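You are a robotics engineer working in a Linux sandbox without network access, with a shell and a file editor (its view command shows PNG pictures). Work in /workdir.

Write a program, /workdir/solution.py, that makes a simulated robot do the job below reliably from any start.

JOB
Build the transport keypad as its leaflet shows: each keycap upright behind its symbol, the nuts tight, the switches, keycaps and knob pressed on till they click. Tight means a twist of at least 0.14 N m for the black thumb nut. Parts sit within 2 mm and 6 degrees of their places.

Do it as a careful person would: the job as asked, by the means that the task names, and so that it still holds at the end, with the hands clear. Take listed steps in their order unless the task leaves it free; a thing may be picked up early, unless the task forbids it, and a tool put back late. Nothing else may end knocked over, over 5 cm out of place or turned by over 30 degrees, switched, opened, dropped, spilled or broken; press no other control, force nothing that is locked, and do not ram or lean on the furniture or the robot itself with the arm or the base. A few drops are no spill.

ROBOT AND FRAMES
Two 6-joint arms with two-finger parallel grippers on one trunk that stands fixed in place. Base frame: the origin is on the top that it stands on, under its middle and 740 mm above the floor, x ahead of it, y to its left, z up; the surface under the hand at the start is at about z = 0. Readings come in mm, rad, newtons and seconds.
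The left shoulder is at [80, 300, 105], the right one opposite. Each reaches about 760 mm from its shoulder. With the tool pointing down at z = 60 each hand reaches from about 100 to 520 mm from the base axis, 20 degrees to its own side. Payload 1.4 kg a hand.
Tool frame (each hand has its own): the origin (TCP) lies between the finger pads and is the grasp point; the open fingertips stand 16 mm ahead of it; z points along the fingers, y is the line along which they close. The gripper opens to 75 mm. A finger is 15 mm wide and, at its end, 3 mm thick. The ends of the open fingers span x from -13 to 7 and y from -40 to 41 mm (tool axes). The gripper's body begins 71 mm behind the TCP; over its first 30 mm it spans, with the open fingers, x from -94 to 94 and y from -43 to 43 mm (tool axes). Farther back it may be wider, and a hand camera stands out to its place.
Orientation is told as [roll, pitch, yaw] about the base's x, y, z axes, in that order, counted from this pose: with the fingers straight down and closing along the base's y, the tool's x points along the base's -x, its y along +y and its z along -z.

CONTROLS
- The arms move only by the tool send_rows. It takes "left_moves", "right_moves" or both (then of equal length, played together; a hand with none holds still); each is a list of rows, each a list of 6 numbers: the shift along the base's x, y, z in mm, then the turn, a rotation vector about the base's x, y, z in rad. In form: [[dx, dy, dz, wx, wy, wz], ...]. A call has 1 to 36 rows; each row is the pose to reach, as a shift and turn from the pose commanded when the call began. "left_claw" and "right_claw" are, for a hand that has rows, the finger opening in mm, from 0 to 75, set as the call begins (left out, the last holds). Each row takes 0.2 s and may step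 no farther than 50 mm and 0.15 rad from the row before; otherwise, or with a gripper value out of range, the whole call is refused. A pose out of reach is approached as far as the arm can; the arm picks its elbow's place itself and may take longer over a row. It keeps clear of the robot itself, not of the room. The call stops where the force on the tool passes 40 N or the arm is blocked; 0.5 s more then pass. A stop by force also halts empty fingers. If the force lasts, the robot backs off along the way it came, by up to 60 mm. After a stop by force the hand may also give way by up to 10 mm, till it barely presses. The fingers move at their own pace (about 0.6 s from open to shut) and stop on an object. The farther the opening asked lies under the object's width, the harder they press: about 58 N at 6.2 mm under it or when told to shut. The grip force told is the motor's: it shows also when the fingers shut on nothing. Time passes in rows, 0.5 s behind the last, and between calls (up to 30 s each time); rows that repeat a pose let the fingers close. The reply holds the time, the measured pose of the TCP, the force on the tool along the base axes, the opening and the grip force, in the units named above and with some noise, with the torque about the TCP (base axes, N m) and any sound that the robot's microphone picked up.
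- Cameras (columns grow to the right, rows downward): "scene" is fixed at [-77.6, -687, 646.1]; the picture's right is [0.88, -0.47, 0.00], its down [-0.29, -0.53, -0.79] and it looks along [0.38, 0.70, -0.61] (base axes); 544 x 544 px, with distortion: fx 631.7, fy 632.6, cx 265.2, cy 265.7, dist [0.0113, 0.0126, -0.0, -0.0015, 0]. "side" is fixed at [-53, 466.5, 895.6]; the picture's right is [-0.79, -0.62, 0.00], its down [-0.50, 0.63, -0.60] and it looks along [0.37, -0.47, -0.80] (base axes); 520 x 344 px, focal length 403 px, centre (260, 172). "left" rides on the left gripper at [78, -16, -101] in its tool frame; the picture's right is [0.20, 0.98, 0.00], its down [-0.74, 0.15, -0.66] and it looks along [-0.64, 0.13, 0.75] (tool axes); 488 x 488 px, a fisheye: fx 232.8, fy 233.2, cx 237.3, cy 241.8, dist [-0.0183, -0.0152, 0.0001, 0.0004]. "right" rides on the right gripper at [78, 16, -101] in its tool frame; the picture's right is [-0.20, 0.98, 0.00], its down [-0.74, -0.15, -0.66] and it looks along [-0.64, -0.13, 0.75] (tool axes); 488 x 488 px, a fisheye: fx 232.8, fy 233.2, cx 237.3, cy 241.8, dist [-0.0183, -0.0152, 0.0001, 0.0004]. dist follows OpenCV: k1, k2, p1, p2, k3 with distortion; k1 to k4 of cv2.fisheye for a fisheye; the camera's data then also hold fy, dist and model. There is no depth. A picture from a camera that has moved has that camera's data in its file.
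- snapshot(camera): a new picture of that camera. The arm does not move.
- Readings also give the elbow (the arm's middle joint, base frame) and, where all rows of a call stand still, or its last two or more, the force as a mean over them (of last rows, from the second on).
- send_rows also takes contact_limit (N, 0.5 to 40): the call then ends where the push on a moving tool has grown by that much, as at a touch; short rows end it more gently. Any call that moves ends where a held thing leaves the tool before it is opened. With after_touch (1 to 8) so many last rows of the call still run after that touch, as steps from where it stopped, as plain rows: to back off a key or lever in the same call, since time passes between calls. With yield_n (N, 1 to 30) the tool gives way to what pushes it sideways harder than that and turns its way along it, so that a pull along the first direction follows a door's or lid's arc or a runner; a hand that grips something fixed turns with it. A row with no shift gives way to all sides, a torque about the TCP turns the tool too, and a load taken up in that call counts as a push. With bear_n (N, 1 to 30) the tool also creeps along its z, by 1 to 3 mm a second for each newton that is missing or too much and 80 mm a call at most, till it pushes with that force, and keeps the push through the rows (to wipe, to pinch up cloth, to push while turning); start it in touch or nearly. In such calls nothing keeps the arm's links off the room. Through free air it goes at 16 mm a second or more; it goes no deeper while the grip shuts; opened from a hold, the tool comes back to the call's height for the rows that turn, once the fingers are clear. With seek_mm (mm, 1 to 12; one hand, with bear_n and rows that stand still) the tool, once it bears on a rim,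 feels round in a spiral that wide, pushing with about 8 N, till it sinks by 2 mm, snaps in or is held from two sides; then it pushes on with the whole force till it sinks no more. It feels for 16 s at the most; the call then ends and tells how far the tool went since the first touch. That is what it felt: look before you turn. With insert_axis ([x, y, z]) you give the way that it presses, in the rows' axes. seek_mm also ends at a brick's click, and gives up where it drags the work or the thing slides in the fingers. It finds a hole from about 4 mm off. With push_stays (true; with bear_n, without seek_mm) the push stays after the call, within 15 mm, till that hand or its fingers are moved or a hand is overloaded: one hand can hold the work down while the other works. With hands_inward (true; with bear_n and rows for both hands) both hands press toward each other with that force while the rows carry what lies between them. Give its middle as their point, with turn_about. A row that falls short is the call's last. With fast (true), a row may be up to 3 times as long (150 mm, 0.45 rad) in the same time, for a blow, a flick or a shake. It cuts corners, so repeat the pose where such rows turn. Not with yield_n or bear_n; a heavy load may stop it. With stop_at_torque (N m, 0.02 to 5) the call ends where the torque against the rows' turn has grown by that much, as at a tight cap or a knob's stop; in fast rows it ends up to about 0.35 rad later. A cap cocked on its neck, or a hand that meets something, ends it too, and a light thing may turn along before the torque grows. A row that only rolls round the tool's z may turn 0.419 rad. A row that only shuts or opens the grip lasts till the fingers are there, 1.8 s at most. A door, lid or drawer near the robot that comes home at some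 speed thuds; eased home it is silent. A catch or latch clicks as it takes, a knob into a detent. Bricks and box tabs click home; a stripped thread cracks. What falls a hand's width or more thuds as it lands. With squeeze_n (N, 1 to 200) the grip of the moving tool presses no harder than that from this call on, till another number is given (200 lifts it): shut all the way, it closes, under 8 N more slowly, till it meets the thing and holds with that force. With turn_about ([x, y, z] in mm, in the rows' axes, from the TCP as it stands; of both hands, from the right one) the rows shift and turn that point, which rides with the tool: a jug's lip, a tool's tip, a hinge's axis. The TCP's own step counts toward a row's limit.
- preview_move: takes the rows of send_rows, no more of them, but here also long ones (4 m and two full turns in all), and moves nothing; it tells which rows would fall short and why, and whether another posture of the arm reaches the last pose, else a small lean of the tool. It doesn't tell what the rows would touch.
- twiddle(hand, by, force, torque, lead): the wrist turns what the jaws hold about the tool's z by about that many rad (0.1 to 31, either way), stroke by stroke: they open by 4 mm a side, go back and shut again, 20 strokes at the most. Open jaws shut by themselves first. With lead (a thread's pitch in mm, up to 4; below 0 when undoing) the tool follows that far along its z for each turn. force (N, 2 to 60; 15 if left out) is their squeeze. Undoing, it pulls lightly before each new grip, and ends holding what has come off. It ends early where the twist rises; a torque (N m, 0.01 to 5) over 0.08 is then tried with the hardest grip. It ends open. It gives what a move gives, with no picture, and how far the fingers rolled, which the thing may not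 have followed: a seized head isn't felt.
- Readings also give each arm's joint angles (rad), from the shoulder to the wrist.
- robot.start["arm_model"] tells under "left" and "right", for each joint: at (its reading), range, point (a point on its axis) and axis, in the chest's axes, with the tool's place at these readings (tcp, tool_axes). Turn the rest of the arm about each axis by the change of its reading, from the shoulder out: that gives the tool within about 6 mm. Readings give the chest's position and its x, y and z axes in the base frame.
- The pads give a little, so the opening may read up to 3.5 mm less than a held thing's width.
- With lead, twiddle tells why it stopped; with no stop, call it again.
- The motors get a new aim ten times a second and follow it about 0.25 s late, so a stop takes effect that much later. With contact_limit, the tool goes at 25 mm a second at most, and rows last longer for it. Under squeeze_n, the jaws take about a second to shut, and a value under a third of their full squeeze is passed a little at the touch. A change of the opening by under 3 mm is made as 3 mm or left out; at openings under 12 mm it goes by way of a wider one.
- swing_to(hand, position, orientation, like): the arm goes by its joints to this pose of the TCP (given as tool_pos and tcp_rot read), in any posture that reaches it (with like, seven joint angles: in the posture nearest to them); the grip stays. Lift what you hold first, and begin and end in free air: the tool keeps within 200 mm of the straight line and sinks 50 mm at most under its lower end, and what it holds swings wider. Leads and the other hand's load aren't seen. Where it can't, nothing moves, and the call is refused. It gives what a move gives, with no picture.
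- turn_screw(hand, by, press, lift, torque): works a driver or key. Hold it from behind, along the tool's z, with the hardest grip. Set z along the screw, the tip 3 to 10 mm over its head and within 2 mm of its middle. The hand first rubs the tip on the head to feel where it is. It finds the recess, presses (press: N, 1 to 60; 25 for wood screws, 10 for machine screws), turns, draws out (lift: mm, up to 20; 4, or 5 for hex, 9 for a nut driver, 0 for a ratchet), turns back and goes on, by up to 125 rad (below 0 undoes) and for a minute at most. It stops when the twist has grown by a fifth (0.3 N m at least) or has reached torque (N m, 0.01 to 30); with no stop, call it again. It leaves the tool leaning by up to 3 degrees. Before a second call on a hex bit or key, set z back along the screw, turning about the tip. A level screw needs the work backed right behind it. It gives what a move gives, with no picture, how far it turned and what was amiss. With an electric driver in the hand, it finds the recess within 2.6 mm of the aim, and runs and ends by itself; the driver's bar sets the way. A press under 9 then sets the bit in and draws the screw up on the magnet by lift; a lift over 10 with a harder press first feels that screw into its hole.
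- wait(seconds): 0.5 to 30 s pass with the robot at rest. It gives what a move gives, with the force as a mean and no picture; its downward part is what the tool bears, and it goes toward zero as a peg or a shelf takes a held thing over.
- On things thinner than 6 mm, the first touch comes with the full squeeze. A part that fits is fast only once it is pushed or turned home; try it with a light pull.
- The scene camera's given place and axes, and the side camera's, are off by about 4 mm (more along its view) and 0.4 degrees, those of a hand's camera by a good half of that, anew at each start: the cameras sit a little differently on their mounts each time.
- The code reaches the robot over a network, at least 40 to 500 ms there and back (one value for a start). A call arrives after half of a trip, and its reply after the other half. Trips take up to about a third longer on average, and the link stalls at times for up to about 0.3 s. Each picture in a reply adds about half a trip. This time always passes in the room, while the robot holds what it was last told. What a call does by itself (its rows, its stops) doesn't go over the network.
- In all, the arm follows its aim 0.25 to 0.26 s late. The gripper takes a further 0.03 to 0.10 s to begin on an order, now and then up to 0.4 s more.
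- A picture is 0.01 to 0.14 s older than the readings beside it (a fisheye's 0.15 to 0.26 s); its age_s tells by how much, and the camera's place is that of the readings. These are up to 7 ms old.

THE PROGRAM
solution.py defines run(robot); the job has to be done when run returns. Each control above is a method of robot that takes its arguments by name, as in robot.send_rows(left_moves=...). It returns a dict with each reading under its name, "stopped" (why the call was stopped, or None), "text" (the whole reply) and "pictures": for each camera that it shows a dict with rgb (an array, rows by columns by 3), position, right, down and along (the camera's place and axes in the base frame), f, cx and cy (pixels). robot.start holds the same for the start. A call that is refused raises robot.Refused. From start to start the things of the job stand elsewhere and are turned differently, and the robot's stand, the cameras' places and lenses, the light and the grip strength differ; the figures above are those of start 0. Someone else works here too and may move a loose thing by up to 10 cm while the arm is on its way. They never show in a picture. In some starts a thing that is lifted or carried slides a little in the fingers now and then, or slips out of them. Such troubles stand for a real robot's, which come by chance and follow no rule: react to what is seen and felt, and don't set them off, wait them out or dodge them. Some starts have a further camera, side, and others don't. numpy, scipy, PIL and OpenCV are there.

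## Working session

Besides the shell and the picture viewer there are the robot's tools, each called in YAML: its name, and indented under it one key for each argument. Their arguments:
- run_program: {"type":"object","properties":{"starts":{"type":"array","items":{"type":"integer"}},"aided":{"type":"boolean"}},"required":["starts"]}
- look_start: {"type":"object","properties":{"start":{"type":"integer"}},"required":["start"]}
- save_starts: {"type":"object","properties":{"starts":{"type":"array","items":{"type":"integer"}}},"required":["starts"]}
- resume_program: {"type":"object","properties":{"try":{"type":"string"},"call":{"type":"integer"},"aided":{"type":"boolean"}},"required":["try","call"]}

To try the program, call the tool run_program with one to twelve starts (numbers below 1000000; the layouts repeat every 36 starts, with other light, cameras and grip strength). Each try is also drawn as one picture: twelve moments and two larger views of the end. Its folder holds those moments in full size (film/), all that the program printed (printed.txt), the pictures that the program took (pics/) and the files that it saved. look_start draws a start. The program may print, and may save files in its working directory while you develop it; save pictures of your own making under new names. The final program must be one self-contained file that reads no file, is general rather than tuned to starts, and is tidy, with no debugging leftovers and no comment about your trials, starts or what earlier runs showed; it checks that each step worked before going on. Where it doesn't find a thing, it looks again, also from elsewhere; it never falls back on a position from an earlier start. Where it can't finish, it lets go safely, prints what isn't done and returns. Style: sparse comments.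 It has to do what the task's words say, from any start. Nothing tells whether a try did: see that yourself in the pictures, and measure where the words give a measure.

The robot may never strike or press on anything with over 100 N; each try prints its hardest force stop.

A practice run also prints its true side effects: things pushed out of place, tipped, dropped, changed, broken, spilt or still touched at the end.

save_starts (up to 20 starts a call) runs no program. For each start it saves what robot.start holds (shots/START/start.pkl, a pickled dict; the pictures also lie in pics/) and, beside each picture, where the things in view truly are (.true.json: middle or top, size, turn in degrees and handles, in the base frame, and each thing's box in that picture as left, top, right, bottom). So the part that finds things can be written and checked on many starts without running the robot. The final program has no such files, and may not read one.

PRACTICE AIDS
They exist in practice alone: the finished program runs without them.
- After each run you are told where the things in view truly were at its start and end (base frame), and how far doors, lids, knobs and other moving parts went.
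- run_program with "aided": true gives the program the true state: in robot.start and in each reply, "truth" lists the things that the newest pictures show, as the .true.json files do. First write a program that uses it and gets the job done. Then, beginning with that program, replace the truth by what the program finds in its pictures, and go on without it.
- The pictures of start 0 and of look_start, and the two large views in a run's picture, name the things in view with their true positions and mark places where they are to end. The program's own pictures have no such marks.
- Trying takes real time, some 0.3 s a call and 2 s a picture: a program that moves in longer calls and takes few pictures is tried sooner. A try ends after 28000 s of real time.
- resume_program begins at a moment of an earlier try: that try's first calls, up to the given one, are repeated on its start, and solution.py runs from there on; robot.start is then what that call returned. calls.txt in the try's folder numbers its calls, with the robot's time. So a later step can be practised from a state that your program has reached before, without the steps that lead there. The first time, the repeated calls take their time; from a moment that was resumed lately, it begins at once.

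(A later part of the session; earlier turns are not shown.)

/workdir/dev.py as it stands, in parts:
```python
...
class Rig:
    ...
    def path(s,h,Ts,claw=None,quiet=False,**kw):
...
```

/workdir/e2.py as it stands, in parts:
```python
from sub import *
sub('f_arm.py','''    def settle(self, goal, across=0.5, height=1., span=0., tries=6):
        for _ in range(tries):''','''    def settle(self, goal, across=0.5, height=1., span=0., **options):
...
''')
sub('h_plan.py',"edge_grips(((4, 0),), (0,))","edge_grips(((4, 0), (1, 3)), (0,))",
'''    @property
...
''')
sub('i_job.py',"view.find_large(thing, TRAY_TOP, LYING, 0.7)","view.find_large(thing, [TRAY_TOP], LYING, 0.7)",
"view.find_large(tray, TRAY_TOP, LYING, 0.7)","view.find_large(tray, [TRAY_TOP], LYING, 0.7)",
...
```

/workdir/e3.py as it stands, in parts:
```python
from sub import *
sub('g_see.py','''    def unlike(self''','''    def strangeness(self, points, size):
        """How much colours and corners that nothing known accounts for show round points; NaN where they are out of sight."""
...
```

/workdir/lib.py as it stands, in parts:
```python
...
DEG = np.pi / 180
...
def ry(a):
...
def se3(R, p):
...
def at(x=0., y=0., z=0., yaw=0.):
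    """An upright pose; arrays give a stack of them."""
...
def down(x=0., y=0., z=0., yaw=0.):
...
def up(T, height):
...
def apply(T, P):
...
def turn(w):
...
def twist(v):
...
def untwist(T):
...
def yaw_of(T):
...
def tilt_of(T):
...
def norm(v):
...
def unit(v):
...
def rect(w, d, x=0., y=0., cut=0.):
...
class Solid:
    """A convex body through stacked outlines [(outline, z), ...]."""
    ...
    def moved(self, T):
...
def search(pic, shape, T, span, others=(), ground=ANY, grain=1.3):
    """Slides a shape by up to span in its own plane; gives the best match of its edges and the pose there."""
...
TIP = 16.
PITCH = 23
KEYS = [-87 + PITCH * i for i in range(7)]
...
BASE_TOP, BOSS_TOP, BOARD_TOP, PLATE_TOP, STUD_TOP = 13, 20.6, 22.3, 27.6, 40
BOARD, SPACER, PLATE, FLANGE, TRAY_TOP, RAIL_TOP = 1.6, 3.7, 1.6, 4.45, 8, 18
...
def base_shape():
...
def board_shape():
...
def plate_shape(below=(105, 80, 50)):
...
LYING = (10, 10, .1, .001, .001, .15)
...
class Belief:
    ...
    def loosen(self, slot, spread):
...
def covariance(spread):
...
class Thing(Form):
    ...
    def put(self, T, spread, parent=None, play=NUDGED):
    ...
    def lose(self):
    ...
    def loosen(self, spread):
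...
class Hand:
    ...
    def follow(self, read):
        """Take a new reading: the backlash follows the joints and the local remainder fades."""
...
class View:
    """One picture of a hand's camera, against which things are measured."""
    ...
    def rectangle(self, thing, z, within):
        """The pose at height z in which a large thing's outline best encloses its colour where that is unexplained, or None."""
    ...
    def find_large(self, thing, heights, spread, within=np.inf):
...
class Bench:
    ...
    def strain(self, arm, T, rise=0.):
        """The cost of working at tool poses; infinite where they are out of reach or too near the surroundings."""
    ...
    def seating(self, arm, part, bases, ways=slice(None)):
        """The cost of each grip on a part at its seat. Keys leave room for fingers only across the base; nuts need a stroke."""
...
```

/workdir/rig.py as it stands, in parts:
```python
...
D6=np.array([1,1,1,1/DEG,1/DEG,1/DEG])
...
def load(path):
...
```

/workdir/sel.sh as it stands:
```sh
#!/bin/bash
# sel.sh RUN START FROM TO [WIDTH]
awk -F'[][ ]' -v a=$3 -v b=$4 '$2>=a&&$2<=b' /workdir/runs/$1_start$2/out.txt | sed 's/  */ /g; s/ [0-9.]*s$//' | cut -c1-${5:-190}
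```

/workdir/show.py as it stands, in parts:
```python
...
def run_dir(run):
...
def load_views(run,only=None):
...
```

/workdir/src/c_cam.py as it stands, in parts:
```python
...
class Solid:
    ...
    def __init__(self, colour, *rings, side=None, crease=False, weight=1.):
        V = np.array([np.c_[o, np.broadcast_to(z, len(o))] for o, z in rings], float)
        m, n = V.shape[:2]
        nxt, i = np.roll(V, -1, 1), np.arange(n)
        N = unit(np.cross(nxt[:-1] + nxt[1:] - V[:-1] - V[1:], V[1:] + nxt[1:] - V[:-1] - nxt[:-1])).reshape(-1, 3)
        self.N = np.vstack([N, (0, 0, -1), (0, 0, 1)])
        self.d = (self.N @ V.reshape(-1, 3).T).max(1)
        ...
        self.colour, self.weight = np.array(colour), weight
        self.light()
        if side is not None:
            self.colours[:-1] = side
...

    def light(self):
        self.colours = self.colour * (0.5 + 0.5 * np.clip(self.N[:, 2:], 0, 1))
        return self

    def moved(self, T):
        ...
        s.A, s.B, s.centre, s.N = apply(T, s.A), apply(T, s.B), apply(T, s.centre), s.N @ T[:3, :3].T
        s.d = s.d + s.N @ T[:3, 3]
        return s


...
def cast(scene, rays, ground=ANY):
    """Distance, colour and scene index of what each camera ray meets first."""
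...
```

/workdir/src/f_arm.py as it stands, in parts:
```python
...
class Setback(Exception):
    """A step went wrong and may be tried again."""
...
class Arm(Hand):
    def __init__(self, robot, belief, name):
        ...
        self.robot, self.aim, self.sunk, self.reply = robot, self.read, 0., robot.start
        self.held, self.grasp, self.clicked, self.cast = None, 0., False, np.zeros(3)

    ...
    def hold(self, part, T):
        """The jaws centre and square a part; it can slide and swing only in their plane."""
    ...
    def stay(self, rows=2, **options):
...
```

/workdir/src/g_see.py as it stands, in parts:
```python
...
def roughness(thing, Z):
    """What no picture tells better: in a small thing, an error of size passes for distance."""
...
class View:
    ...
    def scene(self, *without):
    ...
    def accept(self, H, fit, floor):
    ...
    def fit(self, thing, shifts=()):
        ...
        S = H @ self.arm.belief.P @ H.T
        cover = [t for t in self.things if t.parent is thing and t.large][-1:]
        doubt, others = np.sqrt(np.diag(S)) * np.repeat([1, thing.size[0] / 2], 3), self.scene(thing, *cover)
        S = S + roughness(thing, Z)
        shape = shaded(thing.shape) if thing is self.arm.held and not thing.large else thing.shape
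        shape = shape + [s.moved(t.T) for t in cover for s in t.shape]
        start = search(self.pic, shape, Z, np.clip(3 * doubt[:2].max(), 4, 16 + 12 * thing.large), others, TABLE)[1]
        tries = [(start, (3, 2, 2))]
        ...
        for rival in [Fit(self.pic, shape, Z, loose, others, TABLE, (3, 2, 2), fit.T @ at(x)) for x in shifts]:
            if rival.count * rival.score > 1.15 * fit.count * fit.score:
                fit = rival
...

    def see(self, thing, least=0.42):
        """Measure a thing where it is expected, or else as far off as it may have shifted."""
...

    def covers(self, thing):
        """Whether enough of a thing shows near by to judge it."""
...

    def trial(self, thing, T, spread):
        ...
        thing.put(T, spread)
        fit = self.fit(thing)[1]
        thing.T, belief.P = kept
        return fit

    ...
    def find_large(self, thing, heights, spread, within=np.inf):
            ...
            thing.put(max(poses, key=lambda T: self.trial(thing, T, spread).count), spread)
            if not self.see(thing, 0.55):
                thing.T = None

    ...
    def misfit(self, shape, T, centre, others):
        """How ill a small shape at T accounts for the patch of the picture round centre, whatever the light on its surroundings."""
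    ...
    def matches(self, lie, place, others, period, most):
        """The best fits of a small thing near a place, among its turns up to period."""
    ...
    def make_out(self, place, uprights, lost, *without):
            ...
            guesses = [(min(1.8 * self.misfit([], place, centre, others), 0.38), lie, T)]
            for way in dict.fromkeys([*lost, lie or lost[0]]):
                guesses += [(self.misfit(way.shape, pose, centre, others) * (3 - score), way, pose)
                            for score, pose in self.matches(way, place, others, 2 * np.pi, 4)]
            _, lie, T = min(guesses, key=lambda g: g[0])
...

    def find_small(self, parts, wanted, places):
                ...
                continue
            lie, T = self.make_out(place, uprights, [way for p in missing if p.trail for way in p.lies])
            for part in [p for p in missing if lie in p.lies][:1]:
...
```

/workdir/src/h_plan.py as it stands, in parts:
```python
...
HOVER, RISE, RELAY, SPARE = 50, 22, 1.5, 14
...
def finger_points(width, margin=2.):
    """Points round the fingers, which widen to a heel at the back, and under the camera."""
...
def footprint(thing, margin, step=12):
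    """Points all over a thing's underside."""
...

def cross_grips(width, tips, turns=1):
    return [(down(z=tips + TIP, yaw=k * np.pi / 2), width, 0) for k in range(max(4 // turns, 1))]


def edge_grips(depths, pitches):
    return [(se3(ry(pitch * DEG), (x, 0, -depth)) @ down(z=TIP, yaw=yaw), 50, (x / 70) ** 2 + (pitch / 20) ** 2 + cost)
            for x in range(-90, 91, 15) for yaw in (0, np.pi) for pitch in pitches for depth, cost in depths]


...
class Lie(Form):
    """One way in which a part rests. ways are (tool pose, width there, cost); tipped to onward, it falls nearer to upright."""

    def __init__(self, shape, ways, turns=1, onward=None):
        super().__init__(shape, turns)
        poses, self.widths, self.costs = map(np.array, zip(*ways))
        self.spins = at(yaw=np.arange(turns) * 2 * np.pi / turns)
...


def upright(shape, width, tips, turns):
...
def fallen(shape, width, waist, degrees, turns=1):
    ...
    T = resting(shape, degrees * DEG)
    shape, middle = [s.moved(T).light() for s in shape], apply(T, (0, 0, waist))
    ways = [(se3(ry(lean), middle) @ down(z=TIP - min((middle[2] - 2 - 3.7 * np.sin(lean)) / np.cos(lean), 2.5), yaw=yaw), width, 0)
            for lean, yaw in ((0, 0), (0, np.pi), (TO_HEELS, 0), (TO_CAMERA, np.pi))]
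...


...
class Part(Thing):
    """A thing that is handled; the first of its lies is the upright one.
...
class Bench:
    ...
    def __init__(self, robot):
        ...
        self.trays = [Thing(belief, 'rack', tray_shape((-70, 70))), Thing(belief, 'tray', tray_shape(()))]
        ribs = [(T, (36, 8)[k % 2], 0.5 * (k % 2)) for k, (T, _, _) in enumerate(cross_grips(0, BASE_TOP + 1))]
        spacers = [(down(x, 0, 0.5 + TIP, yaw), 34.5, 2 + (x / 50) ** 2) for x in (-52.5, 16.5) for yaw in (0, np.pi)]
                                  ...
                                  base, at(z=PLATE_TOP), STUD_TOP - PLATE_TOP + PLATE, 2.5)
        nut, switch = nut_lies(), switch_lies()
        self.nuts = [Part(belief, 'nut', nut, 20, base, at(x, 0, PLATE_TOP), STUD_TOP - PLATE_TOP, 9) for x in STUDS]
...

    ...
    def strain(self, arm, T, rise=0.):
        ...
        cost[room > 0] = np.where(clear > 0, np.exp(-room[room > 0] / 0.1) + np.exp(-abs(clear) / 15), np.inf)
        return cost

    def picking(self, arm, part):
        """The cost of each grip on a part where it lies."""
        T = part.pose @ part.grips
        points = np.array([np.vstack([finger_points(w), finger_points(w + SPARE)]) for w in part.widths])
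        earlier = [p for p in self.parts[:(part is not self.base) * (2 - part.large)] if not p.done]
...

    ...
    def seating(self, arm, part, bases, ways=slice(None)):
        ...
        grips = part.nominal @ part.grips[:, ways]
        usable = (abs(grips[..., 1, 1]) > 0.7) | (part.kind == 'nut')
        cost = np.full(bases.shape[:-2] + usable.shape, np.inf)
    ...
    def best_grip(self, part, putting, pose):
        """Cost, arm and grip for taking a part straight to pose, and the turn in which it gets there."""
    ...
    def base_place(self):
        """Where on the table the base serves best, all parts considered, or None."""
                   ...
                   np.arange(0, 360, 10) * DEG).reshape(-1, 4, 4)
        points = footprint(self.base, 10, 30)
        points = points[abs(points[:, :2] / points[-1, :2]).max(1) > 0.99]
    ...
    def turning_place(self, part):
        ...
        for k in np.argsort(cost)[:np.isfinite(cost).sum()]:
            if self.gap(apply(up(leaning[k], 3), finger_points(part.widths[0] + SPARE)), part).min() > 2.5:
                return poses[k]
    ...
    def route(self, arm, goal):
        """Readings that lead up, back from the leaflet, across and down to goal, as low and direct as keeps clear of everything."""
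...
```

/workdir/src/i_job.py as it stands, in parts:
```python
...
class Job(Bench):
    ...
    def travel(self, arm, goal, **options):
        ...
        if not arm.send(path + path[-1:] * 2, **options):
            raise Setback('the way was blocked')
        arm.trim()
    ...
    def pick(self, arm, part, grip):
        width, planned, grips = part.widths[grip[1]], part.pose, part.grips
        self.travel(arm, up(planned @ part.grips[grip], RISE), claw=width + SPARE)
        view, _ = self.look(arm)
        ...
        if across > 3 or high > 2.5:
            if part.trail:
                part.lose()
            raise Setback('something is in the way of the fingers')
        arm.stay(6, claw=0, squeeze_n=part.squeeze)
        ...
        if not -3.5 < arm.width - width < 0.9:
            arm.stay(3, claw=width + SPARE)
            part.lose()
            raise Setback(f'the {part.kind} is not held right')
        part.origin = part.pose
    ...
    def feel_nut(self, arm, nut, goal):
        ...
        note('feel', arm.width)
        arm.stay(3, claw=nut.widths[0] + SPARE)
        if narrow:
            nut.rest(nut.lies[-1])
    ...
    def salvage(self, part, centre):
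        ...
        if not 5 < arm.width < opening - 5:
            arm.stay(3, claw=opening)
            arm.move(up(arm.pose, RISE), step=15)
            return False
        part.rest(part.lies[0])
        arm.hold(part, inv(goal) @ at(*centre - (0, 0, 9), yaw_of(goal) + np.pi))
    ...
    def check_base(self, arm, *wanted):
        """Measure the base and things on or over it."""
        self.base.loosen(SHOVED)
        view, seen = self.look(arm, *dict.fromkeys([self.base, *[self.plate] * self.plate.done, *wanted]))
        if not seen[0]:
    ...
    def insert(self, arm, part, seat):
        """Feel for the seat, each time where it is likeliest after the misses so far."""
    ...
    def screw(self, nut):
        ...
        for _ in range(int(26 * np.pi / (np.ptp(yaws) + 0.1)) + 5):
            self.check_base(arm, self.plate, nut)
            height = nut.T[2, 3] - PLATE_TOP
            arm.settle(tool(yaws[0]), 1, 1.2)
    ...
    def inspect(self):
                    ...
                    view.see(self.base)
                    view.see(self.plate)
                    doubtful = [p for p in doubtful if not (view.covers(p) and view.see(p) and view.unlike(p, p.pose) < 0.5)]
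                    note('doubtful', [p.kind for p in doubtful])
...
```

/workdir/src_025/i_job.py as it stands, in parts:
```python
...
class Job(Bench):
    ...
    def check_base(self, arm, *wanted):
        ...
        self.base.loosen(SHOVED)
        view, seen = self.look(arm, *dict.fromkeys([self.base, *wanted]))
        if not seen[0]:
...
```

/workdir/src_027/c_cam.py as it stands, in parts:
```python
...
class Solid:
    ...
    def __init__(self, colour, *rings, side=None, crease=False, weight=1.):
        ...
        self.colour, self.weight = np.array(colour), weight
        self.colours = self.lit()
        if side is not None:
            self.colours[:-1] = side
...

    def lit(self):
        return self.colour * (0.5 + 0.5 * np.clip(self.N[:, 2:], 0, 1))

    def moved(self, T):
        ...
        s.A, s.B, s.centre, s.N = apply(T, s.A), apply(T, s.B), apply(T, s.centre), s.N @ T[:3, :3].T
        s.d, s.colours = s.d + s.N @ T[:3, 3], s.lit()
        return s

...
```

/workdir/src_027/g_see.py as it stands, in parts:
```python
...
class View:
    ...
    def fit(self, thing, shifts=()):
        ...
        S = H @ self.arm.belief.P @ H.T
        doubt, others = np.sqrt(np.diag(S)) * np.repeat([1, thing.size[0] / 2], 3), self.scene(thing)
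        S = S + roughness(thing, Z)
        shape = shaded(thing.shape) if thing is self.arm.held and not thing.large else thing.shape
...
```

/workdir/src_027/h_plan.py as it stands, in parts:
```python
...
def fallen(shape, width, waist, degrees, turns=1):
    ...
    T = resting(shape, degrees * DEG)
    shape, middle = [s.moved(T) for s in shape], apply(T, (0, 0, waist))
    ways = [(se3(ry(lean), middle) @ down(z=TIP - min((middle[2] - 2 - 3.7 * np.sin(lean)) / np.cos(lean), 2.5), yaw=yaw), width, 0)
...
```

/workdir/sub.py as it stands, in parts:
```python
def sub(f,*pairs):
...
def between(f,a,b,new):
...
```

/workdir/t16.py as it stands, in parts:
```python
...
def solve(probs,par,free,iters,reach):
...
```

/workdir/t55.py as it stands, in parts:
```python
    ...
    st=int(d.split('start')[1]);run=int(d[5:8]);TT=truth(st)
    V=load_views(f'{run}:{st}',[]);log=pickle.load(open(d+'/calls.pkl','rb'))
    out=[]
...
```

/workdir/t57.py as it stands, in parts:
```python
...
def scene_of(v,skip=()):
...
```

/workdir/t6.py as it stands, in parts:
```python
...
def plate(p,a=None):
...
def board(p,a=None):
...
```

View /workdir/v/a.png

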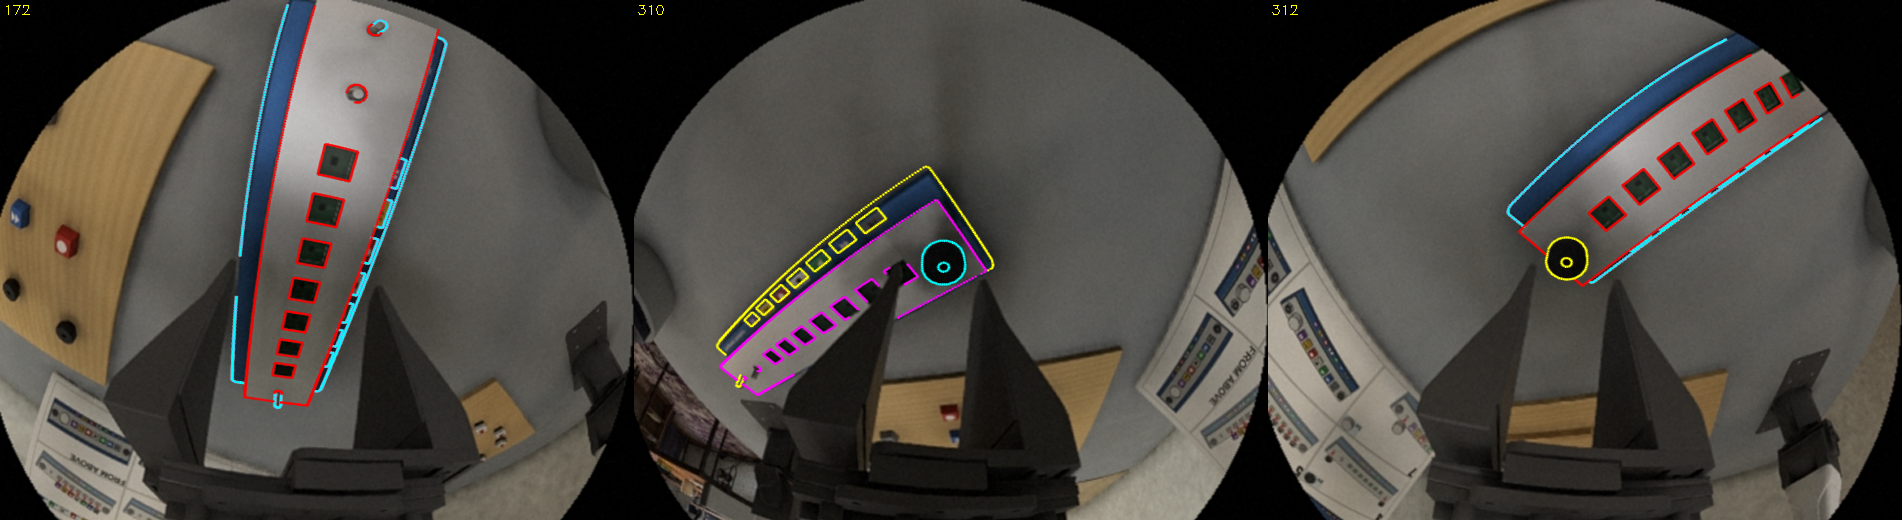

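```bash
cd /workdir; cat > t63.py <<'EOF'
from t57 import *
np.set_printoptions(precision=2,suppress=True,linewidth=200)
def variant(w,crease):
    wide,narrow=rect(260.5,74,cut=1.6),rect(257.3,70.8,cut=1.6)
    if crease==0: body=[Solid(NAVY,(narrow,3),(wide,4.6),(wide,11.4),(narrow,BASE_TOP))]
    else: body=[Solid(NAVY,(narrow,3),(wide,4.6),(wide,11.4),weight=w),Solid(NAVY,(wide,11.4),(narrow,BASE_TOP),side=None if crease==1 else NAVY)]
    return body+base_shape()[1:]
def cases():
    try: return pickle.load(open('t63.pkl','rb'))
    except Exception: pass
    out=[]
    for d in sorted(glob.glob('runs/025_*')+glob.glob('runs/028_*')+glob.glob('runs/027_*')):
        r=d[5:8]+':'+d.split('start')[1];V=[v for v in load_views(r,[]) if any(x[0]=='base' for x in v['drawn']) and v['n']>140 and v['held']!='plate'];V=V[::max(len(V)//10,1)];ns=[v['n'] for v in V]
        for v in load_views(r,ns):
            A=dict(v['all'])
            if v['n'] in ns and 'base' in A and 'plate' in A and norm((inv(A['base'])@A['plate'])[:3,3]-(0,0,27.6))<2:
                sh=plate_shape((55,52,35));oth=scene_of(v,['plate']);Z=A['plate']
                f=Fit(v['pic'],sh,Z,(2,2,.7,.005,.005,.02),oth,TABLE,(3,2,2),search(v['pic'],sh,Z,8,oth,TABLE)[1])
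                if f.score>.8:
                    v['Z']=f.T@at(z=-27.6);v['r']=r;v['pic'].rgb=v['pic'].rgb.astype('u1');v['pic'].__dict__.pop('gradient',0);v.pop('png',0);out.append(v)
    pickle.dump(out,open('t63.pkl','wb'));return out
if __name__=='__main__':
  C=cases();print(len(C))
  for v in C: v['pic'].rgb=v['pic'].rgb.astype('f4')
  P=[s.moved(at(z=27.6)) for s in plate_shape((55,52,35))]
  for w,c,joint in eval(sys.argv[1]):
    R=[]
    for v in C:
        sh=variant(w,c)+P*joint;Z=v['Z'];oth=scene_of(v,['base']+['plate']*joint);S=covariance((2,2,.6,.004,.004,.02))
        st=search(v['pic'],sh,Z,6,oth,TABLE)[1]
        f=max((Fit(v['pic'],sh,Z,S,oth,TABLE,r,T) for T,r in[(st,(3,2,2)),(st,(12,8,5,3,2))]),key=lambda f:f.count)
        d=untwist(inv(Z)@f.T);R.append([f.score,f.count,abs(d[0]),abs(d[1]),abs(d[2]),abs(d[3])/DEG,d@np.linalg.solve(S,d)])
    R=np.array(R);print(w,c,joint,'score/count p2,p50',*np.percentile(R[:,:2],[2,50],0).T,'x y z roll s p50,90,98',*np.percentile(R[:,2:],[50,90,98],0).T,'n>25:',(R[:,6]>25).sum(),flush=True)
EOF
export OMP_NUM_THREADS=1; python3 -c "import t63;t63.cases()"; (python3 t63.py '[(1,0,0),(0,1,0),(.2,1,0),(0,2,0)]' > o1.txt & python3 t63.py '[(1,0,1),(0,1,1),(.2,1,1),(0,2,1)]' > o2.txt; wait); cat o1.txt o2.txt
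```

```text
206
1 0 0 score/count p2,p50 [0.64 0.9 ] [ 67.09 192.29] x y z roll s p50,90,98 [0.49 0.95 1.34] [0.42 0.88 1.11] [0.35 0.72 1.24] [0.05 0.18 0.44] [ 0.93  2.87 10.94] n>25: 1
0 1 0 score/count p2,p50 [0.48 0.87] [ 61.72 177.86] x y z roll s p50,90,98 [0.7  1.87 2.44] [0.52 1.28 2.1 ] [0.42 1.15 2.57] [0.05 0.21 0.5 ] [ 1.27  5.94 23.22] n>25: 2
0.2 1 0 score/count p2,p50 [0.53 0.86] [ 69.59 200.2 ] x y z roll s p50,90,98 [0.71 1.77 2.09] [0.52 1.15 2.08] [0.42 1.12 2.23] [0.05 0.26 0.49] [ 1.33  5.84 22.12] n>25: 1
0 2 0 score/count p2,p50 [0.48 0.87] [ 61.89 179.42] x y z roll s p50,90,98 [0.69 1.88 2.44] [0.52 1.28 2.1 ] [0.43 1.15 2.57] [0.05 0.21 0.5 ] [ 1.3   6.09 23.21] n>25: 2
206
1 0 1 score/count p2,p50 [0.69 0.87] [205.01 413.12] x y z roll s p50,90,98 [0.17 0.67 1.13] [0.37 0.74 0.87] [0.23 0.56 0.78] [0.43 1.09 1.56] [ 4.43 23.22 46.7 ] n>25: 19
0 1 1 score/count p2,p50 [0.64 0.83] [174.07 391.61] x y z roll s p50,90,98 [0.14 0.87 1.56] [0.3  0.76 0.95] [0.24 0.7  1.07] [0.35 1.1  1.56] [ 3.78 23.53 46.7 ] n>25: 20
0.2 1 1 score/count p2,p50 [0.65 0.83] [194.65 415.78] x y z roll s p50,90,98 [0.15 0.76 1.11] [0.31 0.78 0.9 ] [0.23 0.65 0.81] [0.41 1.14 1.59] [ 4.03 25.44 48.74] n>25: 21
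0 2 1 score/count p2,p50 [0.64 0.83] [174.1  391.47] x y z roll s p50,90,98 [0.14 0.86 1.55] [0.3  0.76 0.96] [0.24 0.7  1.07] [0.35 1.09 1.55] [ 3.74 23.28 46.4 ] n>25: 20
```

```bash
cd /workdir; for d in runs/0{1,2}*_start*; do [ -f $d/out.txt ] || continue; s=$(grep -h "held thing left the tool\|slipped out" $d/out.txt | awk '/left the tool/{n=$1;t=$2;f=1;next} f&&$1==n{print $5 "@" t; f=0}' | tr -d ']' | tr '\n' ' '); [ -n "$s" ] && echo "${d#runs/} $s"; done; ls runs | cut -c1-3 | uniq -c | tr '\n' ' '; ./sel.sh 028 415 644 668 | grep -v "fit \|unlike" | cut -c1-260
```

```text
018_start278 board@t180 
021_start293 base@t122 plate@t231 white@t1155 
024_start330 base@t106 
024_start336 switch@t1412 white@t1501 
025_start377 plate@t182 
025_start387 yellow@t1144 
028_start415 plate@t214 
028_start416 board@t174 plate@t290 
028_start419 board@t186 plate@t272 
028_start426 plate@t248 
      1 002       1 004       1 005       1 006       1 007       1 008       1 009       2 010       3 011       1 012       1 013       6 014      12 015      10 016       4 017      12 018       1 019       1 020      12 021       2 022       3 023       4 024      12 025       2 026       3 027      12 028 [644 t1003] r 3 [162.6 70.8 86.1] y-30.0 t0.6 F [-2.2 -3.6 -2.4] Tz 0.00 w 0.00 3.10
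[644 t1003] == fit_on knob cpu116
[644 t1003] == find knob cpu116
[644 t1003] # route 7.53 7.53 30 (0, 500)
[645 t1008] r 18 {'claw': 75.0} [166.2 77.3 91.8] y74.0 t11.2 F [-0. -1.6 -0.4] Tz 0.01 w 74.90 0.00
[646 t1008] # spot [183. 108. 0.] 0.14 (array([31., 31., 16.]), array([nan, nan, nan])) -0.86
[646 t1008] == move_to knob None cpu118
[646 t1008] !! no way to move the knob; trying again
[647 t1010] r 3 [166.4 76.9 106.1] y74.0 t11.3 F [-0.6 -4.6 -2.3] Tz -0.05 w 74.90 0.10
[647 t1010] == fit_on knob cpu118
[647 t1010] == find knob cpu118
[647 t1010] == salvage knob [178.64 97.92 8. ] cpu118
[647 t1010] # route 9.00 9.00 30 (0, 500)
[648 t1019] r 20 [ 279.1 -298.5 127.9] y0.8 t0.1 F [1.7 0.5 0.6] Tz -0.02 w 74.90 0.20
[648 t1019] # route 3.45 3.45 42 (0, 500)
[649 t1022] l 13 {'claw': 48.9} [179.9 102.7 53.8] y60.2 t0.3 F [-0.2 0.4 0.5] Tz 0.00 w 48.80 0.10
[651 t1024] l 5 [179.7 101.2 38.3] y60.2 t0.1 F [-0.7 1.1 0.5] Tz -0.04 w 48.80 0.00
[652 t1025] l 2 [180.4 100.6 31.4] y60.1 t0.2 F [-0.3 -0.3 1.4] Tz 0.02 w 48.80 0.20
[653 t1026] l 2 [180.5 100.7 30. ] y59.8 t0.2 F [-0.7 0.4 0.5] Tz 0.01 w 48.80 0.10
[654 t1027] l 1 [180.6 100.8 30. ] y59.6 t0.3 F [-0.6 -0.6 -0.3] Tz 0.05 w 48.80 0.00
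[655 t1031] l 6 {'n': 20, 'claw': 0.0} [180.5 101.2 30. ] y59.3 t0.2 F [-0.2 -0.3 -0. ] Tz 0.02 w 0.00 27.10
[655 t1031] # snatch knob 0.00 [0.26 0.04 0.01 0.18 0.14 0.66]
[656 t1033] l 3 {'claw': 48.9} [180.6 101. 30. ] y59.5 t0.2 F [-0.3 -0.1 -0.1] Tz -0.02 w 49.20 0.00
[657 t1034] l 4 [180.4 101.4 50.6] y59.5 t0.1 F [-1.1 0.2 -0.9] Tz 0.02 w 49.20 0.00
[657 t1034] # route 3.27 3.27 42 (0, 500)
[658 t1040] l 21 {'claw': 75.0} [174.2 48. 87.7] y-65.5 t0.3 F [-0.6 2.1 -0.5] Tz 0.02 w 74.90 0.10
[659 t1040] # spot [203. 206. 0.] -0.27 None -157.71
[659 t1040] # spot [263. 202. 0.] -0.22 None 22.57
[659 t1040] # route 9.00 9.00 30 (0, 500)
[660 t1045] l 10 {'claw': 75.0} [186.3 62.9 86.7] y-15.1 t0.2 F [ 0.1 -1.1 -0.4] Tz 0.00 w 74.90 0.00
[661 t1045] # spot [153. 204. 0.] -0.27 None 0.19
[661 t1045] # spot [ 93. 196. 0.] -0.06 (array([16., 31., 31.]), array([nan, nan, nan])) -91.33
[661 t1045] == tip_over knob cpu127
[661 t1045] == pick right knob ((0), (3)) cpu127
[661 t1045] # route 9.00 9.00 30 (0, 500)
[662 t1049] l 13 [277.6 298.5 127.2] y-0.0 t0.2 F [ 0.4 -0.4 -0.6] Tz 0.03 w 74.90 0.10
[662 t1049] # route 2.60 2.60 42 (0, 500)
[663 t1055] r 29 {'claw': 44.7} [133.8 171.3 60.5] y82.2 t38.9 F [-0.5 -0.9 0.2] Tz -0.02 w 44.60 0.00 right hand out of reach, approached as far as the arm can: row 24 (row 24: the arm woul
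[663 t1055] !! the way was blocked; trying again
[664 t1056] r 1 [133.9 173. 70.7] y82.3 t38.7 F [ 0.1 -0.5 -0.7] Tz -0.03 w 44.60 0.10
[664 t1056] == fit_on knob cpu127
[664 t1056] == tip_over knob cpu127
[664 t1056] == pick right knob ((0), (3)) cpu128
[664 t1056] # route 2.07 2.07 30 (0, 500)
[665 t1057] r 5 {'claw': 44.7} [115.5 185.7 69.2] y84.8 t41.0 F [0.6 0.3 0.2] Tz -0.01 w 44.60 0.00 right hand out of reach, approached as far as the arm can: row 2 (row 2: the arm would mee
[665 t1057] !! the way was blocked; trying again
[666 t1058] r 1 [114.5 184.2 75.3] y84.9 t40.2 F [ 0.5 -0.7 -1. ] Tz 0.03 w 44.60 0.10
[666 t1058] == fit_on knob cpu128
[666 t1058] == tip_over knob cpu128
[666 t1058] == pick right knob ((0), (3)) cpu128
[666 t1058] # route 5.75 5.75 30 (0, 500)
[667 t1059] r 5 {'claw': 44.7} [102.8 191.1 69.9] y86.2 t41.3 F [1. 2.2 1.9] Tz 0.07 w 44.60 0.00 right hand out of reach, approached as far as the arm can: row 2 (row 2: the arm would meet 
[667 t1059] !! the way was blocked; trying again
[668 t1060] r 1 [102.6 188.7 75.1] y86.2 t40.2 F [ 0.2 -0.8 -3.4] Tz -0.05 w 44.60 0.10
[668 t1060] == fit_on knob cpu128
[668 t1060] == tip_over knob cpu128
[668 t1060] == pick right knob ((0), (3)) cpu128
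[668 t1060] # route 5.95 5.95 30 (0, 500)
```

```bash
cd /workdir; cat > /tmp/ch4.py <<'EOF'
import sys; sys.path.insert(0,'/workdir')
from sub import *
sub('g_see.py',
"""        cover = [t for t in self.things if t.parent is thing and t.large][-1:]
        doubt, others = np.sqrt(np.diag(S)) * np.repeat([1, thing.size[0] / 2], 3), self.scene(thing, *cover)
""","""        doubt, others = np.sqrt(np.diag(S)) * np.repeat([1, thing.size[0] / 2], 3), self.scene(thing)
""",
"""        shape = shape + [s.moved(t.T) for t in cover for s in t.shape]
""","",
"> 1.15 * fit.count","> 1.2 * fit.count",
"""        fit = self.fit(thing)[1]
        thing.T,""","""        fit = self.fit(thing)[1]
        fit.count += sum(self.fit(plate)[1].count for plate in self.plates_on(thing))
        thing.T,""",
"if not self.see(thing, 0.55):","if not self.see(thing, 0.72 if thing.kind == 'plate' else 0.55):")
between('g_see.py',"    def see(","    def covers(",'''    def plates_on(self, thing):
        return [t for t in self.things if t.parent is thing and t.kind == 'plate']

    def see(self, thing, least=0.42):
        """Measure a thing. The base's edge is easily taken for its shadow's, so the plate on it comes first."""
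        if any(self.measure(thing, plate, 0.65) for plate in self.plates_on(thing)):
            self.measure(thing, thing, least, (0,))
            return True
        return self.measure(thing, thing, least)

    def measure(self, thing, shown, least, scales=(0, 1, 15)):
        """Measure a thing by what shows of it, where it is expected or else as far off as it may have shifted."""
        belief, enough = thing.belief, 12
        kept = belief.P.copy()
        for scale in scales:
            thing.loosen(scale * thing.play)
            H, fit = self.fit(shown, (-PITCH, PITCH) if thing.kind == 'base' and len(scales) > 1 else ())
            if fit.score > least and fit.count > enough and fit.surprise < 25:
                self.accept(H, fit, roughness(shown, inv(self.camera) @ shown.pose))
                return True
            if fit.surprise < 25:
                enough, least = max(enough, 1.3 * fit.count), max(least, 0.5)
        belief.P = kept
        return False

''')
sub('c_cam.py',"""        self.light()
        if side""","""        self.colours = self.lit()
        if side""",
"""    def light(self):
        self.colours = self.colour * (0.5 + 0.5 * np.clip(self.N[:, 2:], 0, 1))
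        return self
""","""    def lit(self):
        return self.colour * (0.5 + 0.5 * np.clip(self.N[:, 2:], 0, 1))
""","""        s.d = s.d + s.N @ T[:3, 3]
""","""        s.d, s.colours = s.d + s.N @ T[:3, 3], s.lit()
""")
sub('h_plan.py',"[s.moved(T).light() for s in shape], apply","[s.moved(T) for s in shape], apply",
"footprint(self.base, 10, 30)","footprint(self.base, 12, 16)",
'''def cross_grips(width, tips, turns=1):
    return [(down(z=tips + TIP, yaw=k * np.pi / 2), width, 0) for k in range(max(4 // turns, 1))]


def edge_grips(depths, pitches):
    return [(se3(ry(pitch * DEG), (x, 0, -depth)) @ down(z=TIP, yaw=yaw), 50, (x / 70) ** 2 + (pitch / 20) ** 2 + cost)
            for x in range(-90, 91, 15) for yaw in (0, np.pi) for pitch in pitches for depth, cost in depths]
''','''def way(T, width, cost=0., spare=SPARE):
    """A way to grip: the tool's pose, the width there, the opening for it and its cost."""
    return T, width, width + spare, cost


def cross_grips(width, tips, turns=1):
    return [way(down(z=tips + TIP, yaw=k * np.pi / 2), width) for k in range(max(4 // turns, 1))]


def strip_grips(width, places, depths, pitches, across=True, spare=SPARE):
    """Grips at places along a strip, with the tips at (depth, cost) under its top."""
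    return [way(at(x, 0, -depth, yaw + np.pi / 2 * (not across)) @ se3(ry(pitch * DEG), (0, 0, 0)) @ down(z=TIP), width,
                (x / 70) ** 2 + (pitch / 20) ** 2 + cost, spare)
            for x in places for yaw in (0, np.pi) for pitch in pitches for depth, cost in depths]


def base_lie():
    return Lie(base_shape(), [way(down(z=BASE_TOP + 1 + TIP, yaw=k * np.pi / 2), (36, 8)[k % 2], 0.5 * (k % 2)) for k in range(4)])


def board_lie():
    """The board is taken by its edges, else by two spacers."""
    pitches = -24, -12, 0, 12, 24
    return Lie(board_shape(), strip_grips(50, range(-90, 91, 15), ((4.6, 0), (3.2, 0.5)), pitches)
               + strip_grips(34.5, (-52.5, 16.5), ((-1, 2.5),), pitches, spare=8))


def plate_lie():
    """The plate is taken by its edges, else by the web between two holes."""
    return Lie(plate_shape(), strip_grips(50, range(-90, 91, 15), ((4, 0), (1, 3)), (0,))
               + strip_grips(9, np.add(KEYS[1:-1], PITCH / 2), ((2.3, 4), (1, 5)), (-8, 0, 8), across=False))
''',
'''ways are (tool pose, width there, cost); tipped to onward, it falls nearer to upright."""''','''Tipped to onward, it falls nearer to upright."""''',
"poses, self.widths, self.costs = map","poses, self.widths, self.openings, self.costs = map",
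"""    ways = [(se3(ry(lean), middle) @ down(z=TIP - min((middle[2] - 2 - 3.7 * np.sin(lean)) / np.cos(lean), 2.5), yaw=yaw), width, 0)""",
"""    ways = [way(se3(ry(lean), middle) @ down(z=TIP - min((middle[2] - 2 - 3.7 * np.sin(lean)) / np.cos(lean), 2.5), yaw=yaw), width)""",
"finger_points(w + SPARE)]) for w in part.widths])","finger_points(o)]) for w, o in zip(part.widths, part.openings)])",
"(abs(grips[..., 1, 1]) > 0.7) | (part.kind == 'nut')","(abs(grips[..., 1, 1]) > 0.7) | (part.kind in ('plate', 'nut'))",
"finger_points(part.widths[0] + SPARE)), part)","finger_points(part.openings[0])), part)",
"""        return cost

    def picking(""","""        for failed in arm.failures:
            cost += 2 * (norm((T - failed)[..., :2, 3]) < 10) * (norm((T - failed)[..., :3, :3]).max(-1) < 0.25)
        return cost

    def picking(""")
between('h_plan.py',"        ribs = [","        nut, switch = ",'''        self.base = base = Part(belief, 'base', [base_lie()], 60)
        self.board = Part(belief, 'board', [board_lie()], 30, base, at(z=BOARD_TOP), STUD_TOP - BOSS_TOP, 2.5)
        self.plate = plate = Part(belief, 'plate', [plate_lie()], 30, base, at(z=PLATE_TOP), STUD_TOP - PLATE_TOP + PLATE, 2.5)
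''')
sub('f_arm.py',"self.held, self.grasp, self.clicked, self.cast = None, 0., False, np.zeros(3)","self.held, self.grasp, self.clicked, self.cast, self.failures = None, 0., False, np.zeros(3), []")
sub('i_job.py',
"""            raise Setback('the way was blocked')""","""            arm.failures.append(goal)
            raise Setback('the way was blocked')""",
"width, planned, grips = part.widths[grip[1]], part.pose, part.grips","width, opening, planned, grips = part.widths[grip[1]], part.openings[grip[1]], part.pose, part.grips",
"part.grips[grip], RISE), claw=width + SPARE)","part.grips[grip], RISE), claw=opening)",
"""            if part.trail:
                part.lose()
""","""            arm.failures.append(goal)
            if part.trail:
                part.lose()
""",
"""            arm.stay(3, claw=width + SPARE)
            part.lose()
""","""            arm.stay(3, claw=opening)
            arm.failures.append(goal)
            part.lose()
""",
"arm.stay(3, claw=nut.widths[0] + SPARE)\n        if narrow","arm.stay(3, claw=nut.openings[0])\n        if narrow",
"claw=nut.widths[0] + SPARE)\n        width, slipping","claw=nut.openings[0])\n        width, slipping",
"""            arm.stay(3, claw=width + SPARE)
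            self.base.loosen""","""            arm.stay(3, claw=nut.openings[0])
            self.base.loosen""",
"dict.fromkeys([self.base, *[self.plate] * self.plate.done, *wanted])","dict.fromkeys([self.base, *wanted])",
"""            self.check_base(arm, self.plate, nut)
            height""","""            self.check_base(arm, nut)
            height""",
"""                self.check_base(arm, self.plate, nut)
""","""                self.check_base(arm, nut)
""",
"""                    view.see(self.plate)
""","")
sub('g_see.py',"[way for p in missing if p.trail for way in p.lies]","[lie for p in missing if p.trail for lie in p.lies]",
"""            for way in dict.fromkeys([*lost, lie or lost[0]]):
                guesses += [(self.misfit(way.shape, pose, centre, others) * (3 - score), way, pose)
                            for score, pose in self.matches(way, place, others, 2 * np.pi, 4)]""",
"""            for other in dict.fromkeys([*lost, lie or lost[0]]):
                guesses += [(self.misfit(other.shape, pose, centre, others) * (3 - score), other, pose)
                            for score, pose in self.matches(other, place, others, 2 * np.pi, 4)]""")
EOF
python3 /tmp/ch4.py; python3 build.py
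cat > t64.py <<'EOF'
from rig import *
from scipy.optimize import linprog
from show import run_dir
class FR: Refused=Exception
def job_from(run,st):
    r=FR();r.start=pickle.load(open(run_dir(f'{run}:{st}')+'/calls.pkl','rb'))[0][2];job=Job(r)
    tr=json.load(open(glob.glob(run_dir(f'{run}:{st}')+'/*.json')[0])) if 0 else None
    from show import load_views
    V=load_views(f'{run}:{st}',[]);v=[v for v in V if v['n']<=39][-1];pool=list(v['all'])
    for t in job.things:
        k=[i for i,(kind,_) in enumerate(pool) if kind==t.kind]
        if k: t.put(v['C']@pool.pop(k[0])[1],LYING)
    return job
def rest(job,part,x,y,yaw):
    P=footprint(part,-.2,3);W=apply(at(x,y,0,yaw),P)*(1,1,0);eye=np.array([x,y,1e5]);C=se3(np.eye(3),eye)
    far=cast([(t.shape,inv(C)@t.pose) for t in job.things if t.known and t is not part],unit(W-eye))[0];h=np.maximum(np.nan_to_num(1e5-far*-unit(W-eye)[:,2],neginf=0),0)
    z,a,b=linprog([1,0,0],A_ub=-np.c_[np.ones(len(P)),P[:,:2]],b_ub=-h,bounds=[(None,None)]*3).x
    return at(x,y,z,yaw)@se3(turn((np.arctan(b),-np.arctan(a),0)),(0,0,0))@at(z=1.6)
if __name__=='__main__':
  rng=np.random.default_rng(0);tot={}
  for st in sys.argv[1:]:
    job=job_from(28,st);t0=time.time();B=job.base_place();print(st,untwist(B)*D6,'%.1fs'%(time.time()-t0));job.base.T=B
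    for part in (job.board,job.plate):
        c,arm,grip,spin=job.best_grip(part,job.seating,B);T0=part.T
        arm.follow(up(T0@part.grips[grip],22));arm.aim=arm.read;arm.width=49.5;arm.hold(part,inv(part.grips[grip]));ps=[]
        for aside in(32,0):
            goal=B@at(0,aside,part.hover)@part.seat@inv(part.T);path=job.route(arm,goal);ps+=[T@part.T for T in path];arm.follow(goal);arm.aim=goal
        arm.held=None
        for T in ps[::2]+[ps[-3],ps[-5]]:
            R=rest(job,part,*T[:2,3]+rng.normal(size=2)*6,yaw_of(T)+rng.normal()*.05);part.put(R,LYING)
            c,a,g,_=job.best_grip(part,job.seating,B);any_=min(job.picking(a,part).min() for a in job.arms);w=part.widths[g[1]] if np.isfinite(c) else 'pick' if np.isfinite(any_) else 'none'
            tot[part.kind,w]=tot.get((part.kind,w),0)+1
            if np.isinf(c): print(' ',part.kind,w,(untwist(inv(B)@R)*D6).round(),R[:3,3].round(),'tilt%.0f'%(tilt_of(R)/DEG))
        part.put(part.seat,LYING,job.base);part.done=True
  print(tot)
EOF
export OMP_NUM_THREADS=1; (python3 t64.py 415 416 418 419 421 424 > o1.txt 2>&1 & python3 t64.py 425 426 427 428 430 431 > o2.txt 2>&1; wait); cat o1.txt o2.txt
```

```text
415 [250.  30.   0.   0.   0. 150.] 5.1s
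  board none [ 4. -1. 41. 45.  0. -1.] [248.  33.  41.] tilt46
416 [ 205.  -60.    0.   -0.   -0. -150.] 4.0s
418 [250.  30.   0.   0.   0. -20.] 3.3s
419 [250.  30.   0.   0.   0. -30.] 3.1s
421 [250.  30.   0.   0.   0. -30.] 4.1s
424 [250.  30.   0.   0.   0. 160.] 5.5s
{('board', np.float64(50.0)): 86, ('board', np.float64(34.5)): 50, ('board', 'none'): 1, ('plate', np.int64(50)): 111, ('plate', np.int64(9)): 15}
425 [250.  30.   0.   0.   0. 150.] 4.0s
426 [250.  30.   0.   0.   0. -30.] 3.8s
  board none [  6.   1.  41. -46.   1.   0.] [255.  28.  41.] tilt46
427 [250.  30.   0.   0.   0. 160.] 3.7s
428 [250.  30.   0.   0.   0. 150.] 3.7s
430 [ 160.  -15.    0.   -0.   -0. -120.] 4.9s
  board none [ 11.   3.  40. -46.  -0.   0.] [157. -26.  40.] tilt46
431 [250.  30.   0.   0.   0. 160.] 4.5s
{('board', np.float64(50.0)): 116, ('board', np.float64(34.5)): 33, ('plate', np.int64(50)): 109, ('plate', np.int64(9)): 20, ('board', 'none'): 2}
```

```bash
cd /workdir; cat > t65.py <<'EOF'
from t64 import *
job=job_from(28,431);job.base.T=at(250,30,0,160*DEG);b=job.board
b.put(twist(np.array([234.49,-9.8,13.68,-7,-42.68,156.23])/D6),LYING)
for a in job.arms:
    T=b.pose@b.grips;pts=np.array([np.vstack([finger_points(w),finger_points(o)]) for w,o in zip(b.widths,b.openings)])
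    print(a.name,job.gap(apply(T,pts),b)[0,-20:],'\n',job.strain(a,T,RISE)[0,-20:],'\n',job.seating(a,b,job.base.T)[0,-20:])
EOF
python3 t65.py
cat > t66.py <<'EOF'
from t57 import *
import time
from t64 import job_from
job=job_from(28,421);V={v['n']:v for v in load_views('28:421',range(113,130))}
class Off(View):
    camera=property(lambda s:s.C)
riv=View.rivals
for rolls in((0,),(0,.4,-.4)):
  View.rivals=lambda s,t,T:[R@se3(rx(a),(0,0,0)) for R in riv(s,t,T) for a in rolls]
  for n in(114,116,118,120,122,125,127,129):
    v=V[n];arm=job.arms[v['name']=='right'];arm.width=v['width'];arm.cast=v['cast'];A=dict(v['all'])
    job.base.put(v['C']@A['base'],(.3,)*3+(.003,)*3);job.board.put(inv(A['base'])@A['board'],(.3,)*3+(.003,)*3,job.base);job.plate.T=None
    job.base.belief.P[arm.slot]*=0;job.base.belief.P[:,arm.slot]*=0
    w=Off(arm,job.things,v['pic']);w.C=v['C'];t0=time.time();w.find_large(job.plate,*DROPPED['plate'])
    print(n,job.plate.T is not None and ((untwist(inv(job.base.T)@job.plate.T)*D6).round(),w.fit(job.plate)[1].score),[w.rectangle(job.plate,z,9) is not None for z in(4,18,32)] if job.plate.T is None else '','%.1fs'%(time.time()-t0))
EOF
OMP_NUM_THREADS=1 python3 t66.py
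```

```text
left [-0.54  0.32  1.21  0.49 -0.19 -0.54  0.31  1.21  0.5  -0.19 -0.56  0.29  1.19  0.47 -0.21 -0.56  0.29  1.19  0.47 -0.21] 
 [ inf  inf  inf  inf  inf 0.3   inf  inf  inf  inf  inf  inf  inf  inf  inf 0.44  inf  inf  inf  inf] 
 [ inf  inf  inf  inf  inf 0.   0.01 0.11  inf  inf  inf  inf  inf  inf  inf 0.04 0.02 0.04 0.28  inf]
right [-0.54  0.32  1.21  0.49 -0.19 -0.54  0.31  1.21  0.5  -0.19 -0.56  0.29  1.19  0.47 -0.21 -0.56  0.29  1.19  0.47 -0.21] 
 [ inf  inf 0.32 0.13 0.12 0.11 0.01 0.   0.   0.   0.83 0.2  0.09 0.06 0.19 0.32 0.07 0.02 0.01 0.  ] 
 [ inf 0.33 0.12 0.05 0.02 0.02 0.04 0.1  0.28  inf 0.18 0.08 0.05 0.05 0.07 0.08 0.06 0.06 0.1  0.21]
114 False [True, True, True] 5.1s
116 False [True, True, True] 4.8s
118 False [False, False, False] 2.0s
120 False [True, True, True] 6.2s
122 (array([240., 207., -16., -28.,  17., -58.]), np.float64(0.9854656745042957))  3.6s
125 False [True, True, True] 5.0s
127 False [True, True, True] 6.5s
129 False [False, True, False] 5.9s
114 (array([228., 146.,   6.,  20.,  38., 111.]), np.float64(0.9912001405046813))  10.2s
116 False [True, True, True] 10.3s
118 False [False, False, False] 2.1s
120 False [True, True, True] 14.5s
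122 (array([233., 142.,   5.,  19.,  32., 116.]), np.float64(0.9939595640166632))  10.0s
125 (array([237., 138.,   4.,  20.,  37., 111.]), np.float64(0.9928283030175922))  11.8s
127 False [True, True, True] 15.8s
129 (array([ 1., -1., 20., 13.,  1., -0.]), np.float64(0.8051373172438504))  6.7s
```

```bash
cd /workdir; python3 show.py -s 28:421 114 116 122 129 328 412
```

```text
(no output)
```

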